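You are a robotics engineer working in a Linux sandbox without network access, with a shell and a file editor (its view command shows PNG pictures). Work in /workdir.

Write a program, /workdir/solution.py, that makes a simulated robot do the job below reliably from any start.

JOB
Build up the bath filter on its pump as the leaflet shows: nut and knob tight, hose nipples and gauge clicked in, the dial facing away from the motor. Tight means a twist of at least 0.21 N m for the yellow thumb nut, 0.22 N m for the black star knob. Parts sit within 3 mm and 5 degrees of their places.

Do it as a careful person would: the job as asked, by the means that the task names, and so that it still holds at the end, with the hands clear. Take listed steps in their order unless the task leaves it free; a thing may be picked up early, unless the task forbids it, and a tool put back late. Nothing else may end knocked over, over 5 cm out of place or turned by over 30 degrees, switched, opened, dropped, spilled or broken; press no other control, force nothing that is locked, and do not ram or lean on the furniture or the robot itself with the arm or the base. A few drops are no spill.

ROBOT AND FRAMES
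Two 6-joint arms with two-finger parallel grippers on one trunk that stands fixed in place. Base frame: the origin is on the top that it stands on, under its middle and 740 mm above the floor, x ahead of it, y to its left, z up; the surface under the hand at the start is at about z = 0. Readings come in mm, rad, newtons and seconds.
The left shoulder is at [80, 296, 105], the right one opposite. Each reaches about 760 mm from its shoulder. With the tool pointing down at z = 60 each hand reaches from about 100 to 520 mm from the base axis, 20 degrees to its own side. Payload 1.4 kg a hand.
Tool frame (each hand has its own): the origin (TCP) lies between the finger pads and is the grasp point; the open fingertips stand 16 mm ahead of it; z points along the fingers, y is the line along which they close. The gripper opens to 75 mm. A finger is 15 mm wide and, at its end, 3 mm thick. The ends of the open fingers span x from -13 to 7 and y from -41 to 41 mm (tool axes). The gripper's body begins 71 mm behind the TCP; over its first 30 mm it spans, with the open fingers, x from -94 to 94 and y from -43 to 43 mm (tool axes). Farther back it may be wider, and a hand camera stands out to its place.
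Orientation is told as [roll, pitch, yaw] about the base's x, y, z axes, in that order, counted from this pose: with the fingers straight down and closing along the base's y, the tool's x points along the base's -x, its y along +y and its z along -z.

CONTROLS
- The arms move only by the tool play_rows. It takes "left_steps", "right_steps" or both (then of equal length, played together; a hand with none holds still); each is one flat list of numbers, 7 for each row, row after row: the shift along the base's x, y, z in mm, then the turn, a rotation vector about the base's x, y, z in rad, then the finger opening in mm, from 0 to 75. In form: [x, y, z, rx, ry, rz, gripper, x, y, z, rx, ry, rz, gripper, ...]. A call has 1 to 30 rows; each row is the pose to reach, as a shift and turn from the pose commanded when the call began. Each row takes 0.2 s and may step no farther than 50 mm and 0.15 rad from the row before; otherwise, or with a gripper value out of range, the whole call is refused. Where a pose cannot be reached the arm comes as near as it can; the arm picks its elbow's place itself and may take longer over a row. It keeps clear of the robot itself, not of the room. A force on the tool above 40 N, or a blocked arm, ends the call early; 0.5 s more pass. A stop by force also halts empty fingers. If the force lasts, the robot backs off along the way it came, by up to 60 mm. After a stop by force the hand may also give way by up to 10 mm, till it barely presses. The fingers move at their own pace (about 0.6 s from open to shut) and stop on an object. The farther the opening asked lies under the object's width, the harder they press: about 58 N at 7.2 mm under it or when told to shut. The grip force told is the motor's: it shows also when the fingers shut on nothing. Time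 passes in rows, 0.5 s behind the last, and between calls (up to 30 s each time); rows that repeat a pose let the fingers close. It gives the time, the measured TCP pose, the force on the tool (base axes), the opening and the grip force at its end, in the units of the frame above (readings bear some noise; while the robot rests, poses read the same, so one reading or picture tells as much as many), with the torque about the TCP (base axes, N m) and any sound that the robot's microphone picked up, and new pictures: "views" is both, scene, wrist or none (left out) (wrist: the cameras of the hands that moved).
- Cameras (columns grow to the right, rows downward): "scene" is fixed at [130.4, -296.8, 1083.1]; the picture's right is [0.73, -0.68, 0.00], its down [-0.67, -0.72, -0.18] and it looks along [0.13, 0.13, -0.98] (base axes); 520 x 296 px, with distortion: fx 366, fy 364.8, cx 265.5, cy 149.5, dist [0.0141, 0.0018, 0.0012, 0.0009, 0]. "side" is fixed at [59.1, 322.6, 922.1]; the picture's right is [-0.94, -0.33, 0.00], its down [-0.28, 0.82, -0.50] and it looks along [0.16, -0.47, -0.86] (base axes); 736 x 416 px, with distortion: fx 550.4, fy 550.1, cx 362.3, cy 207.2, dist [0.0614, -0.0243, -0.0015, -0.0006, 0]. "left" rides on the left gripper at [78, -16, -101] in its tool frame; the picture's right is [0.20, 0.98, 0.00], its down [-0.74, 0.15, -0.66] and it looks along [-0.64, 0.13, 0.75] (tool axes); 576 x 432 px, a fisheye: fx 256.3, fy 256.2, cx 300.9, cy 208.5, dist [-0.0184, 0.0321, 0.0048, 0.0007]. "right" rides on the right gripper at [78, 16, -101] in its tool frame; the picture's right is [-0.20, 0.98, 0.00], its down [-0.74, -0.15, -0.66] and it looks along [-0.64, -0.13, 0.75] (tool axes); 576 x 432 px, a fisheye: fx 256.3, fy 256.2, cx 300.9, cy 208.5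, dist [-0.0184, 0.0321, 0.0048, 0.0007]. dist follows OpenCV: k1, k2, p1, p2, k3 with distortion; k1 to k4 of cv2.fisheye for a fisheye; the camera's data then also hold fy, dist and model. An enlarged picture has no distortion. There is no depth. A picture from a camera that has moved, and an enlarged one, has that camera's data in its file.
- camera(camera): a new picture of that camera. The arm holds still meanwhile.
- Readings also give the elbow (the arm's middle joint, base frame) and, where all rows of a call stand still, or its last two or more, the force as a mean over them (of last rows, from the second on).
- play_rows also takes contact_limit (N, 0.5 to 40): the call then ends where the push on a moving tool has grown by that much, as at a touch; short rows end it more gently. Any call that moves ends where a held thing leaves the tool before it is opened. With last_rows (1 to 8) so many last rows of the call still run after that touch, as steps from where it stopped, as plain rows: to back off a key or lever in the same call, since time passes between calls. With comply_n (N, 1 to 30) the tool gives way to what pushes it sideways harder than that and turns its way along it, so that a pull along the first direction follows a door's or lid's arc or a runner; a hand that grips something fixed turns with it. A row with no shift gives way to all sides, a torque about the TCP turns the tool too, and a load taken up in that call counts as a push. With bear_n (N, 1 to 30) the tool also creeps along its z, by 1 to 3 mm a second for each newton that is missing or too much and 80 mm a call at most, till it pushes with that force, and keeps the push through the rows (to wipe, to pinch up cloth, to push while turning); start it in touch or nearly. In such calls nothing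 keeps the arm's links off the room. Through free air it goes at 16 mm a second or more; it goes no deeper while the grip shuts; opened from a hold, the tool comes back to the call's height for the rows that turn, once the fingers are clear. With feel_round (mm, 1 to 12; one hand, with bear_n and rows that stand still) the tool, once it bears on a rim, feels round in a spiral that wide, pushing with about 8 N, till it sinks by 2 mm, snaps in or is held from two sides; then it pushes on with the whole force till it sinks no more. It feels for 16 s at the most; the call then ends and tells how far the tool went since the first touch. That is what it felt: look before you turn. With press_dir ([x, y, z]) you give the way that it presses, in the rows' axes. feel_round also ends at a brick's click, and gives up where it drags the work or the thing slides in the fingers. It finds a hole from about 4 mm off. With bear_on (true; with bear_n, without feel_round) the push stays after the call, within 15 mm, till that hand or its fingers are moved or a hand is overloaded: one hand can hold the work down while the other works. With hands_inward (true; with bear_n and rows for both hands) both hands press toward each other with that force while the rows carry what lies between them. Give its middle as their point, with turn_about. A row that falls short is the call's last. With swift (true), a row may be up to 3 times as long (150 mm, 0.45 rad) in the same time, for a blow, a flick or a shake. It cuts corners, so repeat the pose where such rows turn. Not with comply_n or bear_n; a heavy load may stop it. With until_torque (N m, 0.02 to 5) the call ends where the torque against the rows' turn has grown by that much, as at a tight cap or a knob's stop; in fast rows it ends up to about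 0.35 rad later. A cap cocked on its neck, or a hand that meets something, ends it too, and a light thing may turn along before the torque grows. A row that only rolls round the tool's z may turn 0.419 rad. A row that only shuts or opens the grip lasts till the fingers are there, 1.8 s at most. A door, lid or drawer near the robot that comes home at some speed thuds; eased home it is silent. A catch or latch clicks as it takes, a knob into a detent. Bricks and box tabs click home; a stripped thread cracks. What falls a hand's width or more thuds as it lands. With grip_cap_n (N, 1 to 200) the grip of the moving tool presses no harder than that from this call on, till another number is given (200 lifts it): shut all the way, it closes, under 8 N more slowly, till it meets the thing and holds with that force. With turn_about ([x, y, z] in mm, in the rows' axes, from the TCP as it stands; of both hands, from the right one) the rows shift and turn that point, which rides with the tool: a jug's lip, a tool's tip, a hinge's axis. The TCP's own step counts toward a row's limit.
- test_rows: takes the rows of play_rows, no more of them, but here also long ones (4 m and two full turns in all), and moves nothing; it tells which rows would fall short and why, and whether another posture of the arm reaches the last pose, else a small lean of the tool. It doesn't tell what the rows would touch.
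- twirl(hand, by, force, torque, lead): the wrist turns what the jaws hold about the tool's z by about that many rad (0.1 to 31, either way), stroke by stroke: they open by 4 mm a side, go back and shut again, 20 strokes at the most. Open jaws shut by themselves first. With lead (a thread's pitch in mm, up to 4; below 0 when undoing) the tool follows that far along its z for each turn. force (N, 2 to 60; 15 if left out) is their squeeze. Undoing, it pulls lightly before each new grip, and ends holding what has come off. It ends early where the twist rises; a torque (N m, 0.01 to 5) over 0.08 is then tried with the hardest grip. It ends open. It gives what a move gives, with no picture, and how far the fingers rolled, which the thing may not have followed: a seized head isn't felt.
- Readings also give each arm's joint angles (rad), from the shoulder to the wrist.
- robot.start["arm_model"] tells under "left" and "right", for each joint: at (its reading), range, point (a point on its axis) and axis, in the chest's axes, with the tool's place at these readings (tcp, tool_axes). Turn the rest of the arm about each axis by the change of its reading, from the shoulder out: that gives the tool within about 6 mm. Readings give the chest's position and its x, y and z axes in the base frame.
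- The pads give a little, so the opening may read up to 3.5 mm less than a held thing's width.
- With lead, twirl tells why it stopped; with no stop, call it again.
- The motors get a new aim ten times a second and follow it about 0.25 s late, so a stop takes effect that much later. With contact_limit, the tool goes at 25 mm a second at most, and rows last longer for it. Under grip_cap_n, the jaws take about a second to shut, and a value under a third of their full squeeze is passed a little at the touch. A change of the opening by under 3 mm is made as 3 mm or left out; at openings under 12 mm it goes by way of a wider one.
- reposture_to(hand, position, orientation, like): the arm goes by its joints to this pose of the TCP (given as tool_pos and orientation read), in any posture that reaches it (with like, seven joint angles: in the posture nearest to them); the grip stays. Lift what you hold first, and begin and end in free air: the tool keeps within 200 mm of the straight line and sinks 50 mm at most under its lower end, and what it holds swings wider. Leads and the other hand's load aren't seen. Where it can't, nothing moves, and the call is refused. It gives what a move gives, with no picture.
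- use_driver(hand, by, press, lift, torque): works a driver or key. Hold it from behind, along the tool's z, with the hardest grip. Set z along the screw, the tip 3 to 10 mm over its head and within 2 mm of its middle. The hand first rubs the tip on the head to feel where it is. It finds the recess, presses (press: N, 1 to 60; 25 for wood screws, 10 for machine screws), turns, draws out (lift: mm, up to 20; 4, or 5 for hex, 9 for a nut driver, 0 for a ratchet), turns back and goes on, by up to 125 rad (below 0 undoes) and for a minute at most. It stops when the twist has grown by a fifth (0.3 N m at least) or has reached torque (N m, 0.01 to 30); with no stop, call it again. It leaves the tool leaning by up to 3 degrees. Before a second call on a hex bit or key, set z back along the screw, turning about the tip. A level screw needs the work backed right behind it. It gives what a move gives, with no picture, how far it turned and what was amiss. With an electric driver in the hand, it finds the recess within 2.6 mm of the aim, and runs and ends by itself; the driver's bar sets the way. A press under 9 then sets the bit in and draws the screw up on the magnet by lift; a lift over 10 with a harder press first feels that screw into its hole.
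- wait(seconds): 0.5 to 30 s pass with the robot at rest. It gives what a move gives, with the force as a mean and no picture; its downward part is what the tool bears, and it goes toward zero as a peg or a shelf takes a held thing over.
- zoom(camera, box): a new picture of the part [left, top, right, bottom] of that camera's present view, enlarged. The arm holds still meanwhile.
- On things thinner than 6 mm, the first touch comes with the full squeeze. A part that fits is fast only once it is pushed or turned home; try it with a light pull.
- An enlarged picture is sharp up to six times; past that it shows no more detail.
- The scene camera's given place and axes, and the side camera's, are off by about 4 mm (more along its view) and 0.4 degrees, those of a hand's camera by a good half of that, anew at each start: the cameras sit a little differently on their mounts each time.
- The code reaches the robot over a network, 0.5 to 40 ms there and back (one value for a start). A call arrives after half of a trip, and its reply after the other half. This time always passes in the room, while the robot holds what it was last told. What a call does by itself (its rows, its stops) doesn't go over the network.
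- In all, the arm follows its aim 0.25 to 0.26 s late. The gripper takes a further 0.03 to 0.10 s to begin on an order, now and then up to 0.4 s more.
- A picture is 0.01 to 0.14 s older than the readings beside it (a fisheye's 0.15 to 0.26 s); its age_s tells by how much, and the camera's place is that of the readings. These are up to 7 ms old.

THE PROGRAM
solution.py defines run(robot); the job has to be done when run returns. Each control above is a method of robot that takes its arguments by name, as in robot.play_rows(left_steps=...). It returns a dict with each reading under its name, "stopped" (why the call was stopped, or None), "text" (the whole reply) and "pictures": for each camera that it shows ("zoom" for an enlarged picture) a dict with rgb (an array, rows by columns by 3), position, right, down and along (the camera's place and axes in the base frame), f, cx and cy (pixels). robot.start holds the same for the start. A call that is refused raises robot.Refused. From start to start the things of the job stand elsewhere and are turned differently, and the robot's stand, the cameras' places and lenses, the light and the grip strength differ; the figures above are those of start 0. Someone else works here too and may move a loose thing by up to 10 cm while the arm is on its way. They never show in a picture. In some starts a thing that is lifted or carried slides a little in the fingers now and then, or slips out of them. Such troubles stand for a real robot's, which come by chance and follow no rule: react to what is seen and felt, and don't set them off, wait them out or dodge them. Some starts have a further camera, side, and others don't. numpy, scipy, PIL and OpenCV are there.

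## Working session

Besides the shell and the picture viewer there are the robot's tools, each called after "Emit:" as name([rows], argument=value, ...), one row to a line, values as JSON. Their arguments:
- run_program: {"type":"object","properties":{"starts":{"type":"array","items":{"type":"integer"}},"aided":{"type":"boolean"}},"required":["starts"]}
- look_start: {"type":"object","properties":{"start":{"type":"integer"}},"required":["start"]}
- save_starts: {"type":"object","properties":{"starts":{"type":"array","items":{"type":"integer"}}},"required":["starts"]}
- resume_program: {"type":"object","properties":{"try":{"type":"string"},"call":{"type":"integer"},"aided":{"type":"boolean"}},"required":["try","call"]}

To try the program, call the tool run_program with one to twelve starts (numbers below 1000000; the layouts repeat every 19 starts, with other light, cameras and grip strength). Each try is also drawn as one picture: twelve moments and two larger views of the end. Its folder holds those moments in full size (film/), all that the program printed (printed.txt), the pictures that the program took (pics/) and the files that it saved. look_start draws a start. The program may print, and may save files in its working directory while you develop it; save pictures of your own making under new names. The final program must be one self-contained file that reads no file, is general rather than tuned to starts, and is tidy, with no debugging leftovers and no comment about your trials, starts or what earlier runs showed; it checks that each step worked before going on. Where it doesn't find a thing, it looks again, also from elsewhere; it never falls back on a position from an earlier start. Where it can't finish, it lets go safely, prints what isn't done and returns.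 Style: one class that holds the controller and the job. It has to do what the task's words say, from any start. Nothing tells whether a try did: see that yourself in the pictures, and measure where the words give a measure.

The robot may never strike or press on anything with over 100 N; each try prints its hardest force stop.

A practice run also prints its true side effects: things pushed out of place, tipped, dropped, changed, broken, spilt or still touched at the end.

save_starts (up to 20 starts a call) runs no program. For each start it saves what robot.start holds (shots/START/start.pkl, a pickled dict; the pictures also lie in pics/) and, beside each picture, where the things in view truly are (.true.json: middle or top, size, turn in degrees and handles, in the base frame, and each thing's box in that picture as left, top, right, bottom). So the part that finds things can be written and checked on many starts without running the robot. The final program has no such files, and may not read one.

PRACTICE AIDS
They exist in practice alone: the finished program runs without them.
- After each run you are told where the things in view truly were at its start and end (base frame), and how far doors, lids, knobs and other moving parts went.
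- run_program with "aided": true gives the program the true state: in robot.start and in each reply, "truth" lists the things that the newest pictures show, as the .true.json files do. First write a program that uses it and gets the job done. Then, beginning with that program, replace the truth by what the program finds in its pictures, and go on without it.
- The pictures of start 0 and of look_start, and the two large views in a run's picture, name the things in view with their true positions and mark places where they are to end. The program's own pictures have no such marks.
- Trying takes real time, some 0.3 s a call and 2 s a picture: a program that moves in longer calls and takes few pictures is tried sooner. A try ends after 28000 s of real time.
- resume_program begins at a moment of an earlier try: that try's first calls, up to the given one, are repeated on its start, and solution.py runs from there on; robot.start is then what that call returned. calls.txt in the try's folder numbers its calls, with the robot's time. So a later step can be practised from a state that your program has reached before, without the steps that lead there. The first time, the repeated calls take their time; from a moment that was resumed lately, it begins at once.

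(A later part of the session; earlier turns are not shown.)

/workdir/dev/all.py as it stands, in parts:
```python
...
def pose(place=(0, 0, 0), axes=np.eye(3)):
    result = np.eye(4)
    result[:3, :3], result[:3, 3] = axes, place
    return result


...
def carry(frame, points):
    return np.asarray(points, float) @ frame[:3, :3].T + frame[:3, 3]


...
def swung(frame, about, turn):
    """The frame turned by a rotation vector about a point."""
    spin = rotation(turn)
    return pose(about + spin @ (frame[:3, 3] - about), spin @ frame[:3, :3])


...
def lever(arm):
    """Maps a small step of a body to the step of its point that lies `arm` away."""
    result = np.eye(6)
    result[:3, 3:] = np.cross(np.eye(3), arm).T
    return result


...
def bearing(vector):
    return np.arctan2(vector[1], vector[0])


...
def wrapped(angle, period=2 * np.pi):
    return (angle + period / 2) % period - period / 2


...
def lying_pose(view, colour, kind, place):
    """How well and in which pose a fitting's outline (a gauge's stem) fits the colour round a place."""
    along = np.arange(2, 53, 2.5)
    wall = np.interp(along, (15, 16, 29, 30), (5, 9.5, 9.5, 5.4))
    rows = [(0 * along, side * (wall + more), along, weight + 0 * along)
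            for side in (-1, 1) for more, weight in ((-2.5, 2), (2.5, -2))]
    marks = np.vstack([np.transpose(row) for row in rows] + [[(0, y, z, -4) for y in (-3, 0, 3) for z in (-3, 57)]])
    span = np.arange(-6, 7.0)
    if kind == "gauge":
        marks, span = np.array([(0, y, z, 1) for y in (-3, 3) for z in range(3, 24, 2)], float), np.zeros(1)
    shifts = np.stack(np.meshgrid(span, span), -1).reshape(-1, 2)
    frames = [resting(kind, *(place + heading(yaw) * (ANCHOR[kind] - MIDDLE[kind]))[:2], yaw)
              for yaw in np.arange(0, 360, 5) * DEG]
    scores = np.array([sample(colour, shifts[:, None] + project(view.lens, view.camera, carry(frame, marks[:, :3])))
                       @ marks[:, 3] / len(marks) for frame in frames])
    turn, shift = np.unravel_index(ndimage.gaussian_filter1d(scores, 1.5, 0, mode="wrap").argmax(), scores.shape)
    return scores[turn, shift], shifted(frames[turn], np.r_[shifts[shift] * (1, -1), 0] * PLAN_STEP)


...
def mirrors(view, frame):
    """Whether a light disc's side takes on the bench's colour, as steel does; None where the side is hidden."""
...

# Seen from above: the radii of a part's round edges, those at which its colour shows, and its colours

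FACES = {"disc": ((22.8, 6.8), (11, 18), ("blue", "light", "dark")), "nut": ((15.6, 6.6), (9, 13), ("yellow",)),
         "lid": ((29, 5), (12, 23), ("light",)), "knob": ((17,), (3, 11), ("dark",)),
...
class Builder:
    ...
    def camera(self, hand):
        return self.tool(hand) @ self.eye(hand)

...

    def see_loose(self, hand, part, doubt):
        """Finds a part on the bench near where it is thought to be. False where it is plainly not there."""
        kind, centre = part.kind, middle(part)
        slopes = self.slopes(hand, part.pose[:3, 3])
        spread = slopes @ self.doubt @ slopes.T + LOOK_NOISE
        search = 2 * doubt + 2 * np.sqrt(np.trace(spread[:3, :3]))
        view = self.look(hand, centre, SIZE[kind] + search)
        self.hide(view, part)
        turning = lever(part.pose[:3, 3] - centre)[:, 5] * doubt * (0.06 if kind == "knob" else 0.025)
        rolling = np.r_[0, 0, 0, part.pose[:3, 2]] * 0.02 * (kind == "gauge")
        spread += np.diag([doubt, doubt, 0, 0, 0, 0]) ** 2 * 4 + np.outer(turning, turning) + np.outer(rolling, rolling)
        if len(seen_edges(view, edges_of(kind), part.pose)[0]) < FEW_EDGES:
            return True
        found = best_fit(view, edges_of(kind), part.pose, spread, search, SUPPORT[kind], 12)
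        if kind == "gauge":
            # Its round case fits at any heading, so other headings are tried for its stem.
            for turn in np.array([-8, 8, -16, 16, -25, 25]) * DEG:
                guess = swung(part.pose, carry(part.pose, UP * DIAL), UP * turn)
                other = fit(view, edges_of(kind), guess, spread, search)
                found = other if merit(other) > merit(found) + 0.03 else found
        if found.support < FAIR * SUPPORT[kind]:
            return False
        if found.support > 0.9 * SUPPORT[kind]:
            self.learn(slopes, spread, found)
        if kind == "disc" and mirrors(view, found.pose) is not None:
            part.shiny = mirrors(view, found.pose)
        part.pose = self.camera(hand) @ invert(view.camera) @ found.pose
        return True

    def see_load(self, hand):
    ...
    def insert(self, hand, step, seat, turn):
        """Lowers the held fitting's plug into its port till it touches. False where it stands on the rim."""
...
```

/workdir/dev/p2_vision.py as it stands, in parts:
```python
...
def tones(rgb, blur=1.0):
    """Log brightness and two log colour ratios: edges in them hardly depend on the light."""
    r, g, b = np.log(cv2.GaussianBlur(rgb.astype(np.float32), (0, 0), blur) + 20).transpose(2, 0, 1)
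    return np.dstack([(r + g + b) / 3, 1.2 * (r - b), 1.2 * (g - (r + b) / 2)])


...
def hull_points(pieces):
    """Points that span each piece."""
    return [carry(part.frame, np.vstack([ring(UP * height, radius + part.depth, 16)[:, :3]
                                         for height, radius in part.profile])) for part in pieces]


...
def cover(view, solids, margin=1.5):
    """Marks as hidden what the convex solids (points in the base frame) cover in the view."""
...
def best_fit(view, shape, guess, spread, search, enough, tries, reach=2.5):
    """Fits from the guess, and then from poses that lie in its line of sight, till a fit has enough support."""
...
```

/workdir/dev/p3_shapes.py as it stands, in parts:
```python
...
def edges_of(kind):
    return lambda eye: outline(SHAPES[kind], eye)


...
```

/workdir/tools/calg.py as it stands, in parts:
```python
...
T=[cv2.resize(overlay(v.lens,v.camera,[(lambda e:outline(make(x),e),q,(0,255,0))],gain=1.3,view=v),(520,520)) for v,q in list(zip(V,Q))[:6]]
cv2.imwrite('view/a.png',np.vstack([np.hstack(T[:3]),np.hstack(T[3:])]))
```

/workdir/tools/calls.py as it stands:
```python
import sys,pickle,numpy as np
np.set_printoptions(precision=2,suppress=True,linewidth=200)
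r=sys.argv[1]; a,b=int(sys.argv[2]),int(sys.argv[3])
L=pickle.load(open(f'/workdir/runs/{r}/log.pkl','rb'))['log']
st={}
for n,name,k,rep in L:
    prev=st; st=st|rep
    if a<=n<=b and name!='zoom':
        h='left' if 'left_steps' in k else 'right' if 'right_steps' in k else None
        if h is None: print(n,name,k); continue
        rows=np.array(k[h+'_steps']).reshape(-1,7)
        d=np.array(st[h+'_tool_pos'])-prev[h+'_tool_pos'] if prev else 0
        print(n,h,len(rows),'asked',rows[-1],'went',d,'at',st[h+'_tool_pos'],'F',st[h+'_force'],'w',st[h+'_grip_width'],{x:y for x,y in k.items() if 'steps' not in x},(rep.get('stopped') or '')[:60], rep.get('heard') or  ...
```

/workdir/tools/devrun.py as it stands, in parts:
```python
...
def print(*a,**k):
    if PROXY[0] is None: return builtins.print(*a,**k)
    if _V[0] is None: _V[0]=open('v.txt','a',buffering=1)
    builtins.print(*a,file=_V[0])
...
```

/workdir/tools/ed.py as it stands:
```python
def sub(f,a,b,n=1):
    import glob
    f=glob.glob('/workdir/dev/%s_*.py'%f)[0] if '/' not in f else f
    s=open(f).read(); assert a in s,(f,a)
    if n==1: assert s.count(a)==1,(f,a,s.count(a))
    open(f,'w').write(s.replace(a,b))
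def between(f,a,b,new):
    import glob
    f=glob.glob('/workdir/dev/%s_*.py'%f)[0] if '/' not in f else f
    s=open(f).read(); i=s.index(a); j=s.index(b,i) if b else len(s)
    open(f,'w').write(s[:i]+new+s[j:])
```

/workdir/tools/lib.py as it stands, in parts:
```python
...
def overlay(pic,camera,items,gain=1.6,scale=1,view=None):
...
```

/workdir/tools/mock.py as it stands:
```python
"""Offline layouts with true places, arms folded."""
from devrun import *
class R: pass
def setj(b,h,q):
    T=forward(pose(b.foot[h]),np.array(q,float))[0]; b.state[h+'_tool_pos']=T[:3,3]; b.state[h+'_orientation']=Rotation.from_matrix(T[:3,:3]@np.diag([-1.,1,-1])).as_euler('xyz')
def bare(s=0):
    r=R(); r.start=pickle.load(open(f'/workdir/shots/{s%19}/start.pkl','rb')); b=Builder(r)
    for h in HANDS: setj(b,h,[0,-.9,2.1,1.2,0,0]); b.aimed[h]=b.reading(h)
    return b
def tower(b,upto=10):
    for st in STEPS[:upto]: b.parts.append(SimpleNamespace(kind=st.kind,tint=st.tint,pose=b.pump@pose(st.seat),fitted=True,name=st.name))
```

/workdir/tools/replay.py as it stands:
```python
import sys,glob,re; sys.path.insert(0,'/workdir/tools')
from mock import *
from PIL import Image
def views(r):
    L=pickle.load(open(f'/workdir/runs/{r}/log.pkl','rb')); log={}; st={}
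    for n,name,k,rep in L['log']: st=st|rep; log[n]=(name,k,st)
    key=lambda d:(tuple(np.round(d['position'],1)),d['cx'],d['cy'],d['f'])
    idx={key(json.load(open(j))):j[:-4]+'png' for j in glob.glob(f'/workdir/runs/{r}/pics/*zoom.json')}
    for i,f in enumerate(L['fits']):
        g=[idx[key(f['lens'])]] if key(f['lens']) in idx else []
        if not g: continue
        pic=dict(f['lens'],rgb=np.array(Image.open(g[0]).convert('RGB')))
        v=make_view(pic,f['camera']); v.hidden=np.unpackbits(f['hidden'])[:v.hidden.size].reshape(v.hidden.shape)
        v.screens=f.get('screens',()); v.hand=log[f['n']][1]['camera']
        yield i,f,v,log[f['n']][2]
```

```bash
cd /workdir; export OMP_NUM_THREADS=1 OPENBLAS_NUM_THREADS=1; cat > tools/t_gauge.py <<'E'
import sys; sys.path.insert(0,'/workdir/tools')
from replay import *
for r in sys.argv[1:]:
    for i,f,v,st in views(r):
        if f['kind']=='gauge' and f['who']=='see_loose':
            found=best_fit(v,edges_of('gauge'),f['guess'],f['spread'],f['search'],.64,12); S=[]; t=time.time()
            if found.support<.45: continue
            dial=carry(found.pose,UP*DIAL); way=lever(found.pose[:3,3]-dial)[:,5]*.04; sp=np.outer(way,way)+np.diag([.1,.1,.1,.001,.001,.001])**2
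            O=[fit(v,edges_of('gauge'),swung(found.pose,dial,UP*turn*DEG),sp,reach=1.5) for turn in range(-28,29,4)]
            S=[(o.support-.35)*o.count for o in O]; s0=(found.support-.35)*found.count; k=np.argmax(S)
            print(r[-2:],i,'%.2f'%found.support,np.round(np.array(S)-s0).astype(int),'best %.1f'%np.degrees(wrapped(bearing(O[k].pose[:3,2])-bearing(found.pose[:3,2]))),'%.1fs'%(time.time()-t))
E
python3 tools/t_gauge.py 027_start22 026_start37 027_start36 027_start20 027_start37 027_start19 027_start25
```

```text
22 8 0.75 [-22 -23 -18 -17 -14 -19 -18   3 -16 -14 -16 -16 -16 -16 -20] best 0.0 0.6s
22 9 0.83 [-29 -24 -22 -24 -17 -15 -19  -2 -18 -19 -21 -18 -22 -16 -21] best -0.0 0.8s
22 10 0.74 [-65 -58 -56 -54 -52 -36 -37   0 -28 -34 -46 -51 -45 -50 -56] best -0.0 0.6s
22 12 0.72 [-59 -53 -58 -55 -43 -43 -26  -1 -16 -36 -35 -42 -39 -47 -57] best 0.0 0.8s
22 13 0.74 [-44 -45 -42 -41 -39 -28 -23  -1 -13 -30 -31 -36 -42 -45 -45] best -0.0 0.7s
22 14 0.78 [-50 -52 -54 -45 -45 -38  -3  -5 -15 -35 -37 -46 -48 -48 -58] best -1.8 0.6s
22 15 0.58 [-14 -11  -2  -7  -3  10  10   2  -6 -12 -10 -12 -13 -12 -21] best -4.8 0.6s
22 16 0.64 [-4 -3 -5 -5 -1 -6 -2  0 -3  6 25  5  4 -1 -2] best 12.0 0.6s
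22 17 0.75 [-5 -4 -4 -2 -1 -3  0  0  2  5  7 22  5 -4 -2] best 13.9 0.6s
37 125 0.64 [-10 -13 -12 -12 -11 -11 -13   1  -8  -8 -18 -18 -18 -18 -20] best 0.0 0.7s
37 126 0.71 [ 5 10  9 10  4  5  8 -1  4  2 -4  3 -4 -3 -2] best -16.4 0.6s
37 127 0.79 [ 0  1 -3  0  3  1  4  0 -3  0 -4 -1 -6 -4 -5] best -4.8 0.7s
36 8 0.64 [-56 -48 -46 -37 -38 -33 -38   3 -29 -41 -38 -47 -47 -49 -52] best 0.0 0.7s
36 9 0.74 [-60 -62 -53 -48 -50 -41 -35   0 -40 -49 -67 -61 -59 -62 -72] best -0.0 0.8s
36 10 0.81 [-69 -62 -62 -47 -56 -47 -46  -3 -47 -64 -65 -67 -72 -82 -80] best -0.0 0.6s
36 11 0.72 [-31 -29 -25 -26 -15 -21 -23   0 -20 -19 -17 -23 -21 -19 -25] best -0.0 0.6s
36 12 0.81 [-20 -21 -19 -18 -17 -15 -12  -2 -15 -13 -23 -19 -23 -21 -24] best -0.0 0.6s
36 13 0.85 [-19 -20 -16 -19 -17 -17 -13  -1 -15 -13 -19 -22 -19 -20 -22] best 0.0 0.6s
20 8 0.72 [-21 -22 -18 -18 -20 -20 -14  -4 -14 -15 -17 -25 -24 -23 -25] best 0.0 0.9s
20 9 0.77 [-22 -21 -22 -22 -19 -18 -12   0 -11 -18 -17 -18 -19 -22 -22] best -0.0 0.6s
20 10 0.78 [-14 -14 -20 -20 -16 -17  -9   1 -11 -19 -15 -17 -22 -23 -22] best -0.0 0.8s
20 11 0.73 [-27 -25 -24 -25 -17 -23 -15   2 -19 -23 -22 -22 -28 -29 -27] best -0.0 0.8s
20 12 0.80 [-20 -20 -22 -18 -11 -17 -14  -2 -13  -8 -13 -19 -18 -20 -22] best 0.0 0.7s
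20 13 0.89 [-26 -26 -22 -23 -20 -19 -16  -3 -15 -15 -17 -19 -21 -22 -22] best 0.0 0.8s
20 14 0.69 [-23 -17 -18 -16 -14 -13  -7   0 -16 -15 -16 -16 -21 -21 -24] best 0.0 0.6s
20 15 0.81 [-18 -22 -19 -15 -17 -14 -13  -5 -15 -10 -17 -14 -17 -17 -20] best -0.4 0.8s
20 16 0.91 [-24 -23 -23 -18 -19 -19 -15   3 -14 -15 -17 -20 -21 -23 -20] best -0.0 0.6s
37 8 0.67 [ -8   0  -6  -4   1  -2  10   9  -2  -4 -12 -14 -14 -16 -19] best -1.0 0.9s
37 9 0.78 [-19 -19 -15 -13 -15 -17 -10  -1 -14 -15 -19 -16 -21 -25 -16] best 0.0 0.7s
37 10 0.88 [ -9 -10 -11 -12 -10 -10 -13  -2  -6  -6 -11 -10 -11 -19 -21] best 0.0 0.6s
19 8 0.73 [-66 -68 -50 -54 -49 -40 -34  -3 -45 -53 -52 -62 -60 -63 -70] best -0.0 0.8s
19 9 0.79 [-64 -65 -57 -37 -49 -50 -44   2 -50 -58 -66 -67 -66 -68 -75] best -0.0 0.7s
19 10 0.82 [-62 -58 -59 -42 -41 -36 -35   0 -52 -54 -55 -55 -66 -75 -73] best -0.0 0.7s
19 11 0.65 [-18 -19 -20 -15 -14 -14 -14   2 -10 -10  -9 -17 -21 -19 -20] best 0.0 0.6s
19 12 0.88 [-20 -21 -17 -20 -17 -14 -12   2 -17 -16 -14 -16 -17 -20 -23] best -0.0 0.6s
19 13 0.95 [-18 -22 -16 -18 -14 -14 -12   0  -7  -8 -11 -12 -12 -10 -13] best 0.0 0.9s
25 8 0.73 [-20 -19 -13 -11  -5  -5 -11   1 -15 -15 -15 -18 -18 -20 -22] best 0.0 0.8s
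25 9 0.78 [-17 -16 -16 -16  -9 -16  -7  -1 -20 -22 -23 -22 -25 -22 -26] best 0.0 0.7s
25 10 0.77 [-14 -13 -14 -11 -11 -18 -13   2 -16 -16 -19 -24 -21 -22 -24] best -0.0 0.8s
25 11 0.75 [-28 -29 -26 -27 -25 -24 -15   2 -20 -13 -18 -24 -26 -21 -28] best -0.0 0.9s
25 12 0.94 [-23 -21 -22 -18 -19 -19 -14  -2 -19 -17 -23 -24 -19 -22 -21] best 0.0 0.9s
25 13 0.87 [ -6  -1  -7  -3  -4  -1  -1  -3  -5  -2  -6 -10  -9 -11  -9] best -4.3 0.8s
```

```bash
cd /workdir; export OMP_NUM_THREADS=1 OPENBLAS_NUM_THREADS=1; cat > tools/t_gauge2.py <<'E'
import sys; sys.path.insert(0,'/workdir/tools')
from replay import *
def silhouette(view,hulls):
    marks=SimpleNamespace(lens=view.lens,camera=view.camera,hidden=np.zeros_like(view.hidden)); cover(marks,hulls,0); return marks.hidden>0
T=[]
for r in sys.argv[1:]:
    for i,f,v,st in views(r):
        if f['kind']=='gauge' and f['who']=='see_loose':
            found=best_fit(v,edges_of('gauge'),f['guess'],f['spread'],f['search'],.64,12); t=time.time()
            if found.support<.45: continue
            dial=carry(found.pose,UP*DIAL); *stem,case=hull_points(SHAPES['gauge'])
            free=(v.hidden==0)&~silhouette(v,[carry(found.pose,case)])
            d=v.tones-np.median(v.tones[free],0)
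            brass=np.clip(np.maximum.reduce([d[...,1]/.25,d[...,2]/.1,d[...,0]/.5])-1,-1,1)*free
            turns=np.arange(-30,30.1,1.5)
            S=np.array([brass[silhouette(v,[carry(swung(found.pose,dial,UP*a*DEG),h) for h in stem])].sum() for a in turns])*(np.linalg.norm(dial-v.camera[:3,3])/v.lens['f'])**2
            k=S.argmax(); print(r[-2:],i,'%.2f'%found.support,'best',turns[k],'score %.0f at0 %.0f min %.0f'%(S[k],S[20],S.min()),'%.1fs'%(time.time()-t))
            if (r[-2:],i) in(('22',15),('37',125),('37',126),('37',127),('25',13),('37',8),('20',16),('22',16)):
                P=swung(found.pose,dial,UP*turns[k]*DEG); im=overlay(v.lens,v.camera,[(edges_of('gauge'),P,(0,255,0))],gain=1.2,view=v)
                T.append(np.vstack([cv2.resize(im,(300,300)),cv2.resize(np.uint8(127+127*brass)[...,None].repeat(3,2),(300,300))]))
cv2.imwrite('view/a.png',np.hstack(T[:7]))
E
python3 tools/t_gauge2.py 027_start22 026_start37 027_start20 027_start37 027_start25 027_start19
```

```text
22 8 0.75 best 0.0 score 230 at0 230 min -265 0.1s
22 9 0.83 best 0.0 score 1 at0 1 min -89 0.1s
22 10 0.74 best 0.0 score 447 at0 447 min -439 0.1s
22 12 0.72 best 0.0 score 445 at0 445 min -427 0.1s
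22 13 0.74 best 0.0 score 379 at0 379 min -334 0.1s
22 14 0.78 best 0.0 score 372 at0 372 min -332 0.1s
22 15 0.58 best -4.5 score 116 at0 61 min -248 0.1s
22 16 0.64 best 12.0 score 46 at0 -24 min -80 0.1s
22 17 0.75 best 13.5 score 16 at0 -22 min -40 0.1s
37 125 0.64 best 0.0 score 165 at0 165 min -231 0.1s
37 126 0.71 best -6.0 score -5 at0 -14 min -63 0.1s
37 127 0.79 best -6.0 score -7 at0 -10 min -41 0.1s
20 8 0.72 best 0.0 score 249 at0 249 min -291 0.1s
20 9 0.77 best 0.0 score 211 at0 211 min -210 0.0s
20 10 0.78 best 0.0 score 197 at0 197 min -200 0.0s
20 11 0.73 best 0.0 score 237 at0 237 min -265 0.1s
20 12 0.80 best 0.0 score 24 at0 24 min -101 0.1s
20 13 0.89 best 0.0 score 8 at0 8 min -61 0.1s
20 14 0.69 best 0.0 score 240 at0 240 min -268 0.1s
20 15 0.81 best 0.0 score 25 at0 25 min -104 0.1s
20 16 0.91 best 0.0 score 8 at0 8 min -65 0.1s
37 8 0.67 best 0.0 score 221 at0 221 min -276 0.1s
37 9 0.78 best 0.0 score -6 at0 -6 min -72 0.0s
37 10 0.88 best 0.0 score -6 at0 -6 min -42 0.1s
25 8 0.73 best 0.0 score 249 at0 249 min -303 0.1s
25 9 0.78 best 0.0 score 202 at0 202 min -215 0.1s
25 10 0.77 best 0.0 score 191 at0 191 min -198 0.1s
25 11 0.75 best 0.0 score 236 at0 236 min -275 0.1s
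25 12 0.94 best 0.0 score 8 at0 8 min -80 0.1s
25 13 0.87 best -3.0 score 1 at0 -0 min -38 0.1s
19 8 0.73 best 0.0 score 482 at0 482 min -460 0.1s
19 9 0.79 best 0.0 score 412 at0 412 min -413 0.1s
19 10 0.82 best 0.0 score 365 at0 365 min -375 0.1s
19 11 0.65 best 0.0 score 257 at0 257 min -296 0.1s
19 12 0.88 best 0.0 score 5 at0 5 min -66 0.1s
19 13 0.95 best -1.5 score 1 at0 1 min -29 0.1s
```

View /workdir/view/a.png

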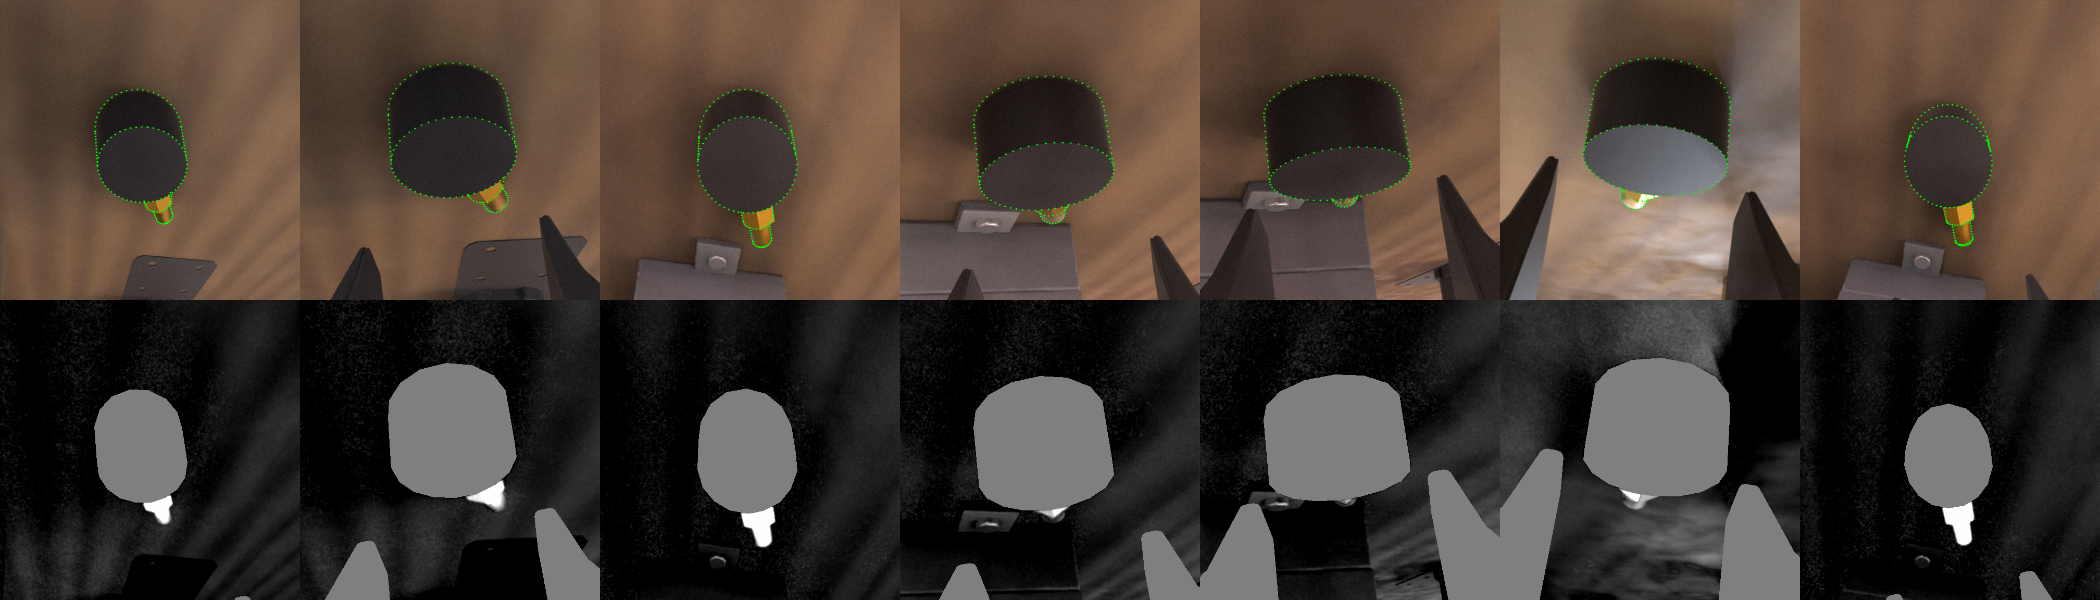

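```bash
cd /workdir; export OMP_NUM_THREADS=1 OPENBLAS_NUM_THREADS=1; python3 - <<'E'
import sys; sys.path.insert(0,'tools')
from ed import *
between('p5','''        if kind == "gauge":
            # Its round''','''        if found.support < FAIR * SUPPORT[kind]:
            return False
        if found.support > 0.9''','')
sub('p5','''            part.shiny = mirrors(view, found.pose)
''','''            part.shiny = mirrors(view, found.pose)
        if kind == "gauge":
            found.pose = stem_turned(view, found.pose)
''')
sub('p4b','''

# Seen from above:''','''

def stem_turned(view, frame):
    """A lying gauge's pose, turned about its round case till its stem covers the most brass."""
    def silhouette(frame, hulls):
        marks = SimpleNamespace(lens=view.lens, camera=view.camera, hidden=np.zeros_like(view.hidden))
        cover(marks, [carry(frame, hull) for hull in hulls], 0)
        return marks.hidden > 0

    *stem, case = hull_points(SHAPES["gauge"])
    dial, free = carry(frame, UP * DIAL), (view.hidden == 0) & ~silhouette(frame, [case])
    brass = np.clip(((view.tones - np.median(view.tones[free], 0)) / (0.5, 0.25, 0.1)).max(2) - 1, -1, 1) * free
    brass *= (np.linalg.norm(dial - view.camera[:3, 3]) / view.lens["f"]) ** 2
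    turn = max(range(-40, 41), key=lambda turn: brass[silhouette(swung(frame, dial, UP * turn * DEG), stem)].sum()
               - 12 * (turn != 0))
    return swung(frame, dial, UP * turn * DEG)


# Seen from above:''')
E
sed -n 12,70p runs/027_start19/v.txt | cut -c1-170 | head -50; echo; sed -n '/checkpoint.*blue nipple/,$p' runs/027_start31/v.txt | cut -c1-150 | sed -n 18,50p;  sed -n '/checkpoint.*blue nipple/,$p' runs/027_start23/v.txt | cut -c1-200 | head -14
```

```text
   [47] fit7 see_pump  step [ 0.64 -0.8  -0.59] [ 0.01  0.16 -0.21] sup 1.00 n 256 sur 1.8
== checkpoint 47 t=50.7 gauge
PLAN gauge [ 389.86 -342.59] right lean 15 cost 21.2 via [190.  60.] (5.2s)
  [49] t=58 overlook -> True
   [50] fit8 see_loose gauge step [0.24 0.97 0.09] [-0.82 -0.3   0.7 ] sup 0.66 n 210 sur 1.6
   [53] fit9 see_loose gauge step [ 0.5   0.08 -0.92] [-0.47 -0.03  0.34] sup 0.77 n 213 sur 1.5
   [57] fit10 see_loose gauge step [-0.16 -0.04  0.21] [ 0.06 -0.28 -0.05] sup 0.77 n 214 sur 1.0
  [61] t=68 pick -> True
  [67] t=80 put_down -> None
PLAN gauge [190.  60.] left lean 38 cost 14.4  (0.6s)
  [71] t=91 overlook -> True
   [72] fit11 see_loose gauge step [ 2.03  4.07 -0.35] [ 0.02 -0.41  0.4 ] sup 0.67 n 164 sur 0.6
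   [75] fit12 see_loose gauge step [-0.18 -1.58  1.05] [ 0.16  0.16 -0.87] sup 0.83 n 134 sur 1.2
   [79] fit13 see_loose gauge step [1.26 0.67 0.07] [-0.05  0.16  0.51] sup 0.84 n 122 sur 0.7
  [84] t=102 pick -> True
   [88] fit14 see_pump  step [ 3.49 -0.86  2.52] [-0.29 -0.49 -0.  ] sup 1.00 n 114 sur 3.3
   [89] fit15 see_load gauge step [-1.2   1.17  0.28] [ 0.    0.1  -0.05] sup 0.81 n 68 sur 3.4
   [91] fit16 see_pump  step [1.67 0.18 1.35] [-0.02 -0.15  0.17] sup 1.00 n 106 sur 2.5
   [92] fit17 see_load gauge step [-1.06  1.48 -0.14] [ 0.02 -0.03 -0.08] sup 0.80 n 69 sur 3.9
  [92] t=113 aim -> 5.65
   [95] fit18 see_pump  step [-0.89  2.4   2.55] [ 0.3   0.5  -0.03] sup 0.82 n 101 sur 2.9
   [96] fit19 see_pump  step [-0.5   0.62  0.72] [0.03 0.15 0.07] sup 0.82 n 102 sur 1.4
   [97] fit20 witness gauge step [-0.73  2.99  2.27] [2.16 0.58 0.51] sup 0.74 n 196 sur 1.4
WIT gauge left 38 sight [-0.06  0.9  -0.43] tip off [-0.33  3.07  2.27] sd [0.06 0.33 0.15] turn [2.22 0.29 0.51] sup 0.74 n 196 | believed vs seat [-1.28 -0.2  19.  ] fi
   [100] fit21 see_pump  step [-1.03  1.14  0.63] [-0.01 -0.04  0.08] sup 0.81 n 102 sur 2.0
   [101] fit22 see_pump  step [-0.77  0.83  0.53] [-0.02  0.    0.09] sup 0.82 n 101 sur 1.6
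   [102] fit23 witness gauge step [-0.47  3.4   2.22] [2.57 0.48 0.16] sup 0.77 n 198 sur 1.6
WIT gauge left 38 sight [-0.05  0.9  -0.43] tip off [0.   3.43 2.22] sd [0.06 0.35 0.15] turn [2.61 0.12 0.16] sup 0.77 n 198 | believed vs seat [-1.28 -0.2  19.  ] fit v
  [110] t=138 insert -> True
   [113] fit24 see_pump  step [0.57 0.34 1.02] [-0.02 -0.11  0.1 ] sup 1.00 n 113 sur 1.6
   [114] fit25 see_standing  step [ 0.38 -0.4  -5.88] [0.33 0.18 0.03] sup 0.86 n 105 sur 4.0
  [114] t=141 see_standing -> -1.38
  [114] t=141 plan_turn -> right lean 20 turn -129 cost 5.6
   [115] TEXT left hand would fall short: row 1, 2, 3, 4, 5, 6, 7 (row 1: the arm would meet the other arm; short by 23.0 mm and 0.07 rad; another posture of the arm reac
   [116] TEXT left hand would fall short: row 1, 2, 3, 4, 5, 6, 7 (row 1: the arm would meet the other arm; short by 23.0 mm and 0.07 rad; another posture of the arm reac
   [117] TEXT left hand would fall short: row 1, 2, 3, 4, 5, 6, 7 (row 1: the arm would meet the other arm; short by 23.0 mm and 0.07 rad; another posture of the arm reac
   [118] TEXT left hand would fall short: row 1, 2, 3, 4, 5, 6, 7 (row 1: the arm would meet the other arm; short by 23.0 mm and 0.07 rad; another posture of the arm reac
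!! gauge: there is no clear way for the left arm
   [119] TEXT left hand out of reach, approached as far as the arm can: row 1 (row 1: the arm would meet the other arm; short by 4.0 mm and 0.0 rad)
   [120] TEXT left hand would fall short: row 1, 2, 3, 4, 5, 6, 7 (row 1: the arm would meet the other arm; short by 29.0 mm and 0.087 rad; another posture of the arm rea
   [121] TEXT left hand would fall short: row 1, 2, 3, 4, 5, 6, 7 (row 1: the arm would meet the other arm; short by 29.0 mm and 0.087 rad; another posture of the arm rea
   [122] TEXT left hand would fall short: row 1, 2, 3, 4, 5, 6, 7 (row 1: the arm would meet the other arm; short by 29.0 mm and 0.087 rad; another posture of the arm rea
   [123] TEXT left hand would fall short: row 1, 2, 3, 4, 5, 6, 7 (row 1: the arm would meet the other arm; short by 29.0 mm and 0.087 rad; another posture of the arm rea
!! gauge: there is no clear way for the left arm
   [124] TEXT left hand out of reach, approached as far as the arm can: row 1 (row 1: the arm would meet the other arm; short by 10.0 mm and 0.0 rad)
   [125] TEXT left hand would fall short: row 1, 2, 3, 4, 5, 6, 7 (row 1: the arm would meet the other arm; short by 30.0 mm and 0.087 rad; another posture of the arm rea
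   [126] TEXT left hand would fall short: row 1, 2, 3, 4, 5, 6, 7 (row 1: the arm would meet the other arm; short by 30.0 mm and 0.087 rad; another posture of the arm rea
   [127] TEXT left hand would fall short: row 1, 2, 3, 4, 5, 6, 7 (row 1: the arm would meet the other arm; short by 30.0 mm and 0.087 rad; another posture of the arm rea
   [128] TEXT left hand would fall short: row 1, 2, 3, 4, 5, 6, 7 (row 1: the arm would meet the other arm; short by 30.0 mm and 0.087 rad; another posture of the arm rea
!! gauge: there is no clear way for the left arm

   [196] fit38 see_load nipple step [ 0.89 -1.3  -0.88] [-0.22 -0.7  -0.29] sup 0.86 n 57 sur 4.5
  [196] t=245 aim -> 3.84
   [199] fit39 see_pump  step [0.76 0.03 0.07] [-0.08  0.01  0.17] sup 0.87 n 208 sur 1.5
   [200] fit40 see_pump  step [0.55 0.09 0.14] [-0.05 -0.01  0.15] sup 0.87 n 208 sur 1.2
   [201] fit41 witness nipple step [-0.44  5.72 -6.45] [ 2.93 -1.24 -2.42] sup 0.77 n 143 sur 3.1
WIT blue nipple left 40 sight [-0.6  -0.66 -0.46] tip off [-3.45 -4.59 -6.45] sd [0.6  0.66 0.5 ] turn [-1.38  2.86 -2.42] sup 0.77 n 143 | believed v
   [204] fit42 see_pump  step [-0.6   0.69  0.45] [ 0.02  0.01 -0.06] sup 0.88 n 219 sur 1.3
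   [205] fit43 see_pump  step [-0.45  0.5   0.37] [ 0.02  0.   -0.05] sup 0.87 n 219 sur 1.1
   [206] fit44 witness nipple step [-2.77 -0.37 -1.9 ] [ 2.78 -1.92 -0.22] sup 0.66 n 168 sur 1.5
WIT blue nipple left 40 sight [-0.77  0.02 -0.63] tip off [ 2.32 -1.56 -1.9 ] sd [0.4  0.06 0.37] turn [-0.82  3.28 -0.22] sup 0.66 n 168 | believed v
  [212] t=267 insert -> True
   [215] fit45 see_pump  step [-2.57 -1.28  1.05] [ 0.07  0.   -0.1 ] sup 0.96 n 93 sur 3.8
   [216] fit46 see_standing  step [ 0.53 -0.31  1.98] [-0.72  1.02  0.  ] sup 0.78 n 154 sur 2.4
  [216] t=270 see_standing -> 6.48
  [216] t=270 plan_turn -> right lean 10 turn 0 cost 0.0
   [221] fit47 see_pump  step [0.2  1.71 0.35] [-0.02 -0.07 -0.  ] sup 0.95 n 167 sur 2.2
   [222] fit48 see_standing  step [0.27 0.18 0.35] [-0.44  0.28  0.  ] sup 0.35 n 191 sur 0.9
  [222] t=280 see_standing -> None
!! blue nipple: the blue nipple is not seen in its place
pump [ 274.31 -200.66] 0 leaflet True
parts light disc 221,87 0.99 | light disc 178,-166 0.98 | blue disc 181,-38 0.98 | blue disc 305,189 0.98 | light lid 332,-351 0.98 | blue disc 80,-13
  [234] t=286 recover -> None
  [234] t=286 plan_turn -> right lean 10 turn 0 cost 0.0
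   [237] fit49 see_pump  step [0.16 1.07 0.17] [-0.03 -0.05 -0.01] sup 0.93 n 169 sur 1.4
   [238] fit50 see_standing  step [0.2  0.17 0.1 ] [-0.75  0.47 -0.  ] sup 0.36 n 191 sur 1.3
  [238] t=299 see_standing -> None
!! blue nipple: the blue nipple is not seen in its place
pump [ 274.31 -200.57] 0 leaflet True
parts light disc 221,87 0.98 | light disc 178,-166 0.98 | blue disc 181,-38 0.98 | blue disc 305,189 0.98 | light lid 332,-350 0.98 | blue disc 80,-13
  [250] t=305 recover -> None
  [250] t=305 plan_turn -> right lean 10 turn 0 cost 0.0
   [253] fit51 see_pump  step [0.17 1.36 0.33] [-0.02 -0.06 -0.01] sup 0.91 n 166 sur 1.9
   [254] fit52 see_standing  step [-0.11 -0.34 -0.25] [-1.11  0.77  0.  ] sup 0.37 n 191 sur 2.0
== checkpoint 197 t=221.0 blue nipple
pump [ 230.82 -200.51] 0 leaflet True
parts light disc 182,-61 0.99 | light disc 377,67 0.98 | blue disc 66,73 0.98 | blue disc 127,151 0.97 | light lid 152,-195 0.97 | red nipple -6,-504 0.97 h79 | yellow nut 286,-416 0.96 | dark disc 19
pump [ 230.82 -200.51] 0 leaflet True
parts light disc 182,-61 0.99 | light disc 377,67 0.98 | blue disc 66,73 0.98 | blue disc 127,151 0.97 | red nipple -6,-504 0.97 h79 | yellow nut 286,-416 0.96 | light lid 151,-194 0.95 | dark disc 19
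pump [ 230.82 -200.51] 0 leaflet True
parts light disc 182,-61 0.99 | light disc 377,67 0.98 | blue disc 66,73 0.98 | blue disc 127,151 0.97 | red nipple -6,-504 0.97 h79 | yellow nut 286,-416 0.96 | dark disc 190,67 0.93 | dark knob 85,-
pump [ 230.82 -200.51] 0 leaflet True
parts light disc 182,-61 0.99 | light disc 377,67 0.98 | blue disc 66,73 0.98 | blue disc 127,151 0.98 | red nipple -6,-504 0.96 h79 | yellow nut 286,-416 0.96 | dark disc 190,67 0.93 | dark knob 85,-
PLAN blue nipple [ 167.82 -303.  ] right lean 30 cost 18.0 via [ 460. -540.] (2.0s)
  [265] t=288 overlook -> True
   [266] fit34 see_loose nipple step [-3.02 15.24 -2.79] [ 0.21 -0.02 13.49] sup 0.73 n 281 sur 4.2
  [266] t=288 pick -> False
PLAN blue nipple [ 170.81 -289.97] right lean -20 cost 44.7 via [340. -60.] (1.7s)
```

```bash
cd /workdir; export OMP_NUM_THREADS=1 OPENBLAS_NUM_THREADS=1; sed -n '/checkpoint.*blue nipple/,$p' runs/027_start23/v.txt | cut -c1-150 | grep -v "^pump\|^parts" | sed -n 5,20p; grep "^parts" runs/027_start23/v.txt | tail -1 | tr '|' '\n' | grep nipple; python3 tools/calls.py 027_start19 101 120 | cut -c1-200;  python3 - <<'E'
import cv2,numpy as np
T=[]
for r,k in (('31',46),('31',48),('23',34)):
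    im=cv2.imread(f'runs/027_start{r}/f{k:03d}.jpg'); T.append(cv2.resize(im,(520,520)))
cv2.imwrite('view/a.png',np.hstack(T))
E
```

```text
  [266] t=288 pick -> False
PLAN blue nipple [ 170.81 -289.97] right lean -20 cost 44.7 via [340. -60.] (1.7s)
  [268] t=293 overlook -> True
   [269] fit35 see_loose nipple step [ 0.9  -0.91 -0.83] [ 0.07 -0.02 -0.15] sup 0.85 n 278 sur 1.1
  [269] t=293 pick -> False
PLAN blue nipple [ 171.64 -290.79] right lean -20 cost 46.5 via [ 370. -120.] (1.7s)
  [271] t=296 overlook -> True
   [272] fit36 see_loose nipple step [-0.01 -0.59 -0.2 ] [ 0.01 -0.   -0.2 ] sup 0.83 n 278 sur 0.3
   [273] TEXT right hand would fall short: row 12 (row 12: the arm would meet the robot's body; short by 37.0 mm and 0.0 rad; no clear posture reaches
   [274] TEXT right hand would fall short: row 11 (row 11: the arm would meet the robot's body; short by 37.0 mm and 0.0 rad; no clear posture reaches
   [275] TEXT right hand would fall short: row 12 (row 12: the arm would meet the robot's body; short by 37.0 mm and 0.0 rad; no clear posture reaches
   [276] TEXT right hand would fall short: row 11 (row 11: the arm would meet the robot's body; short by 37.0 mm and 0.0 rad; no clear posture reaches
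   [277] TEXT right hand would fall short: row 11 (row 11: the arm would meet the robot's body; short by 37.0 mm and 0.0 rad; no clear posture reaches
   [278] TEXT right hand would fall short: row 11 (row 11: the arm would meet the robot's body; short by 37.0 mm and 0.0 rad; no clear posture reaches
  [278] t=296 pick -> False
PLAN blue nipple [ 171.54 -291.34] right lean 0 cost 48.2 via [ 370. -120.] (1.5s)
parts blue nipple 167,-288 1.00 h78 
 red nipple -6,-504 0.96 h79 
103 right 20 asked [-135.89  -52.27   97.97    0.28   -0.18   -1.73   75.  ] went [0. 0. 0.] at [353.0, -244.7, 121.8] F [2.0, -0.8, 1.5] w 74.9 {}  
104 right 23 asked [-135.78  -52.28   97.66    0.28   -0.18   -1.73   75.  ] went [-137.7  -50.4   97.4] at [215.3, -295.1, 219.2] F [0.3, -0.3, 1.8] w 74.9 {}  
105 left 7 asked [  0.89  -0.04 -13.22   0.    -0.01   0.     0.  ] went [  1.   -0.7 -12.2] at [309.9, -127.9, 102.0] F [-0.1, 0.7, 0.3] w 38.9 {}  
106 left 3 asked [-0.15  0.24 -1.41 -0.   -0.   -0.    0.  ] went [-0.6  0.1 -2.4] at [309.3, -127.8, 99.6] F [-0.1, -3.8, 0.3] w 38.9 {}  
107 left 4 asked [ 0.13  0.13 -3.21 -0.   -0.   -0.    0.  ] went [-0.1  0.  -2.5] at [309.2, -127.8, 97.1] F [0.7, -1.4, 0.0] w 38.9 {}  
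108 left 4 asked [ 0.17  0.1  -3.7   0.   -0.   -0.    0.  ] went [ 1.2  0.6 -3.3] at [310.4, -127.2, 93.8] F [-0.8, -2.3, 0.6] w 38.9 {}  
109 left 4 asked [-0.44 -0.24 -3.8   0.   -0.   -0.    0.  ] went [-0.5 -0.3 -0.7] at [309.9, -127.5, 93.1] F [-2.3, 0.4, 4.1] w 38.9 {}  
110 left 1 asked [ 0.57 -0.57  3.28  0.01 -0.01  0.    0.  ] went [-0.1 -0.5  0.4] at [309.8, -128.0, 93.5] F [-0.5, 9.5, 1.0] w 38.9 {}  
111 left 3 asked [-0.  0. -0.  0.  0. -0. 52.] went [-0.3 -1.7  0.7] at [309.5, -129.7, 94.2] F [-0.1, -0.4, -0.2] w 51.7 {}  
112 left 4 asked [ 0.03 -0.27 29.29 -0.   -0.   -0.   52.  ] went [ 2.2  0.7 28.7] at [311.7, -129.0, 122.9] F [-0.2, 1.2, -1.5] w 51.8 {}  
115 left 18 asked [-103.73  430.03   81.74   -2.2    -0.17    2.08   75.  ] went [0. 0. 0.] at [311.7, -129.0, 122.9] F [-0.2, 1.2, -1.5] w 51.8 {}  
116 left 18 asked [-103.73  430.03   81.74   -2.2    -0.17    2.08   75.  ] went [0. 0. 0.] at [311.7, -129.0, 122.9] F [-0.2, 1.2, -1.5] w 51.8 {}  
117 left 18 asked [-103.73  430.03   81.74   -2.2    -0.17    2.08   75.  ] went [0. 0. 0.] at [311.7, -129.0, 122.9] F [-0.2, 1.2, -1.5] w 51.8 {}  
118 left 18 asked [-103.73  430.03   81.74   -2.2    -0.17    2.08   75.  ] went [0. 0. 0.] at [311.7, -129.0, 122.9] F [-0.2, 1.2, -1.5] w 51.8 {}  
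119 left 2 asked [ 1.12  0.46 19.86  0.    0.    0.   52.  ] went [ 0.4 -0.1  5.3] at [312.1, -129.1, 128.2] F [-0.3, -0.2, -1.1] w 51.8 {}  
120 left 18 asked [-104.13  430.13   76.44   -2.2    -0.17    2.08   75.  ] went [0. 0. 0.] at [312.1, -129.1, 128.2] F [-0.3, -0.2, -1.1] w 51.8 {}  
```

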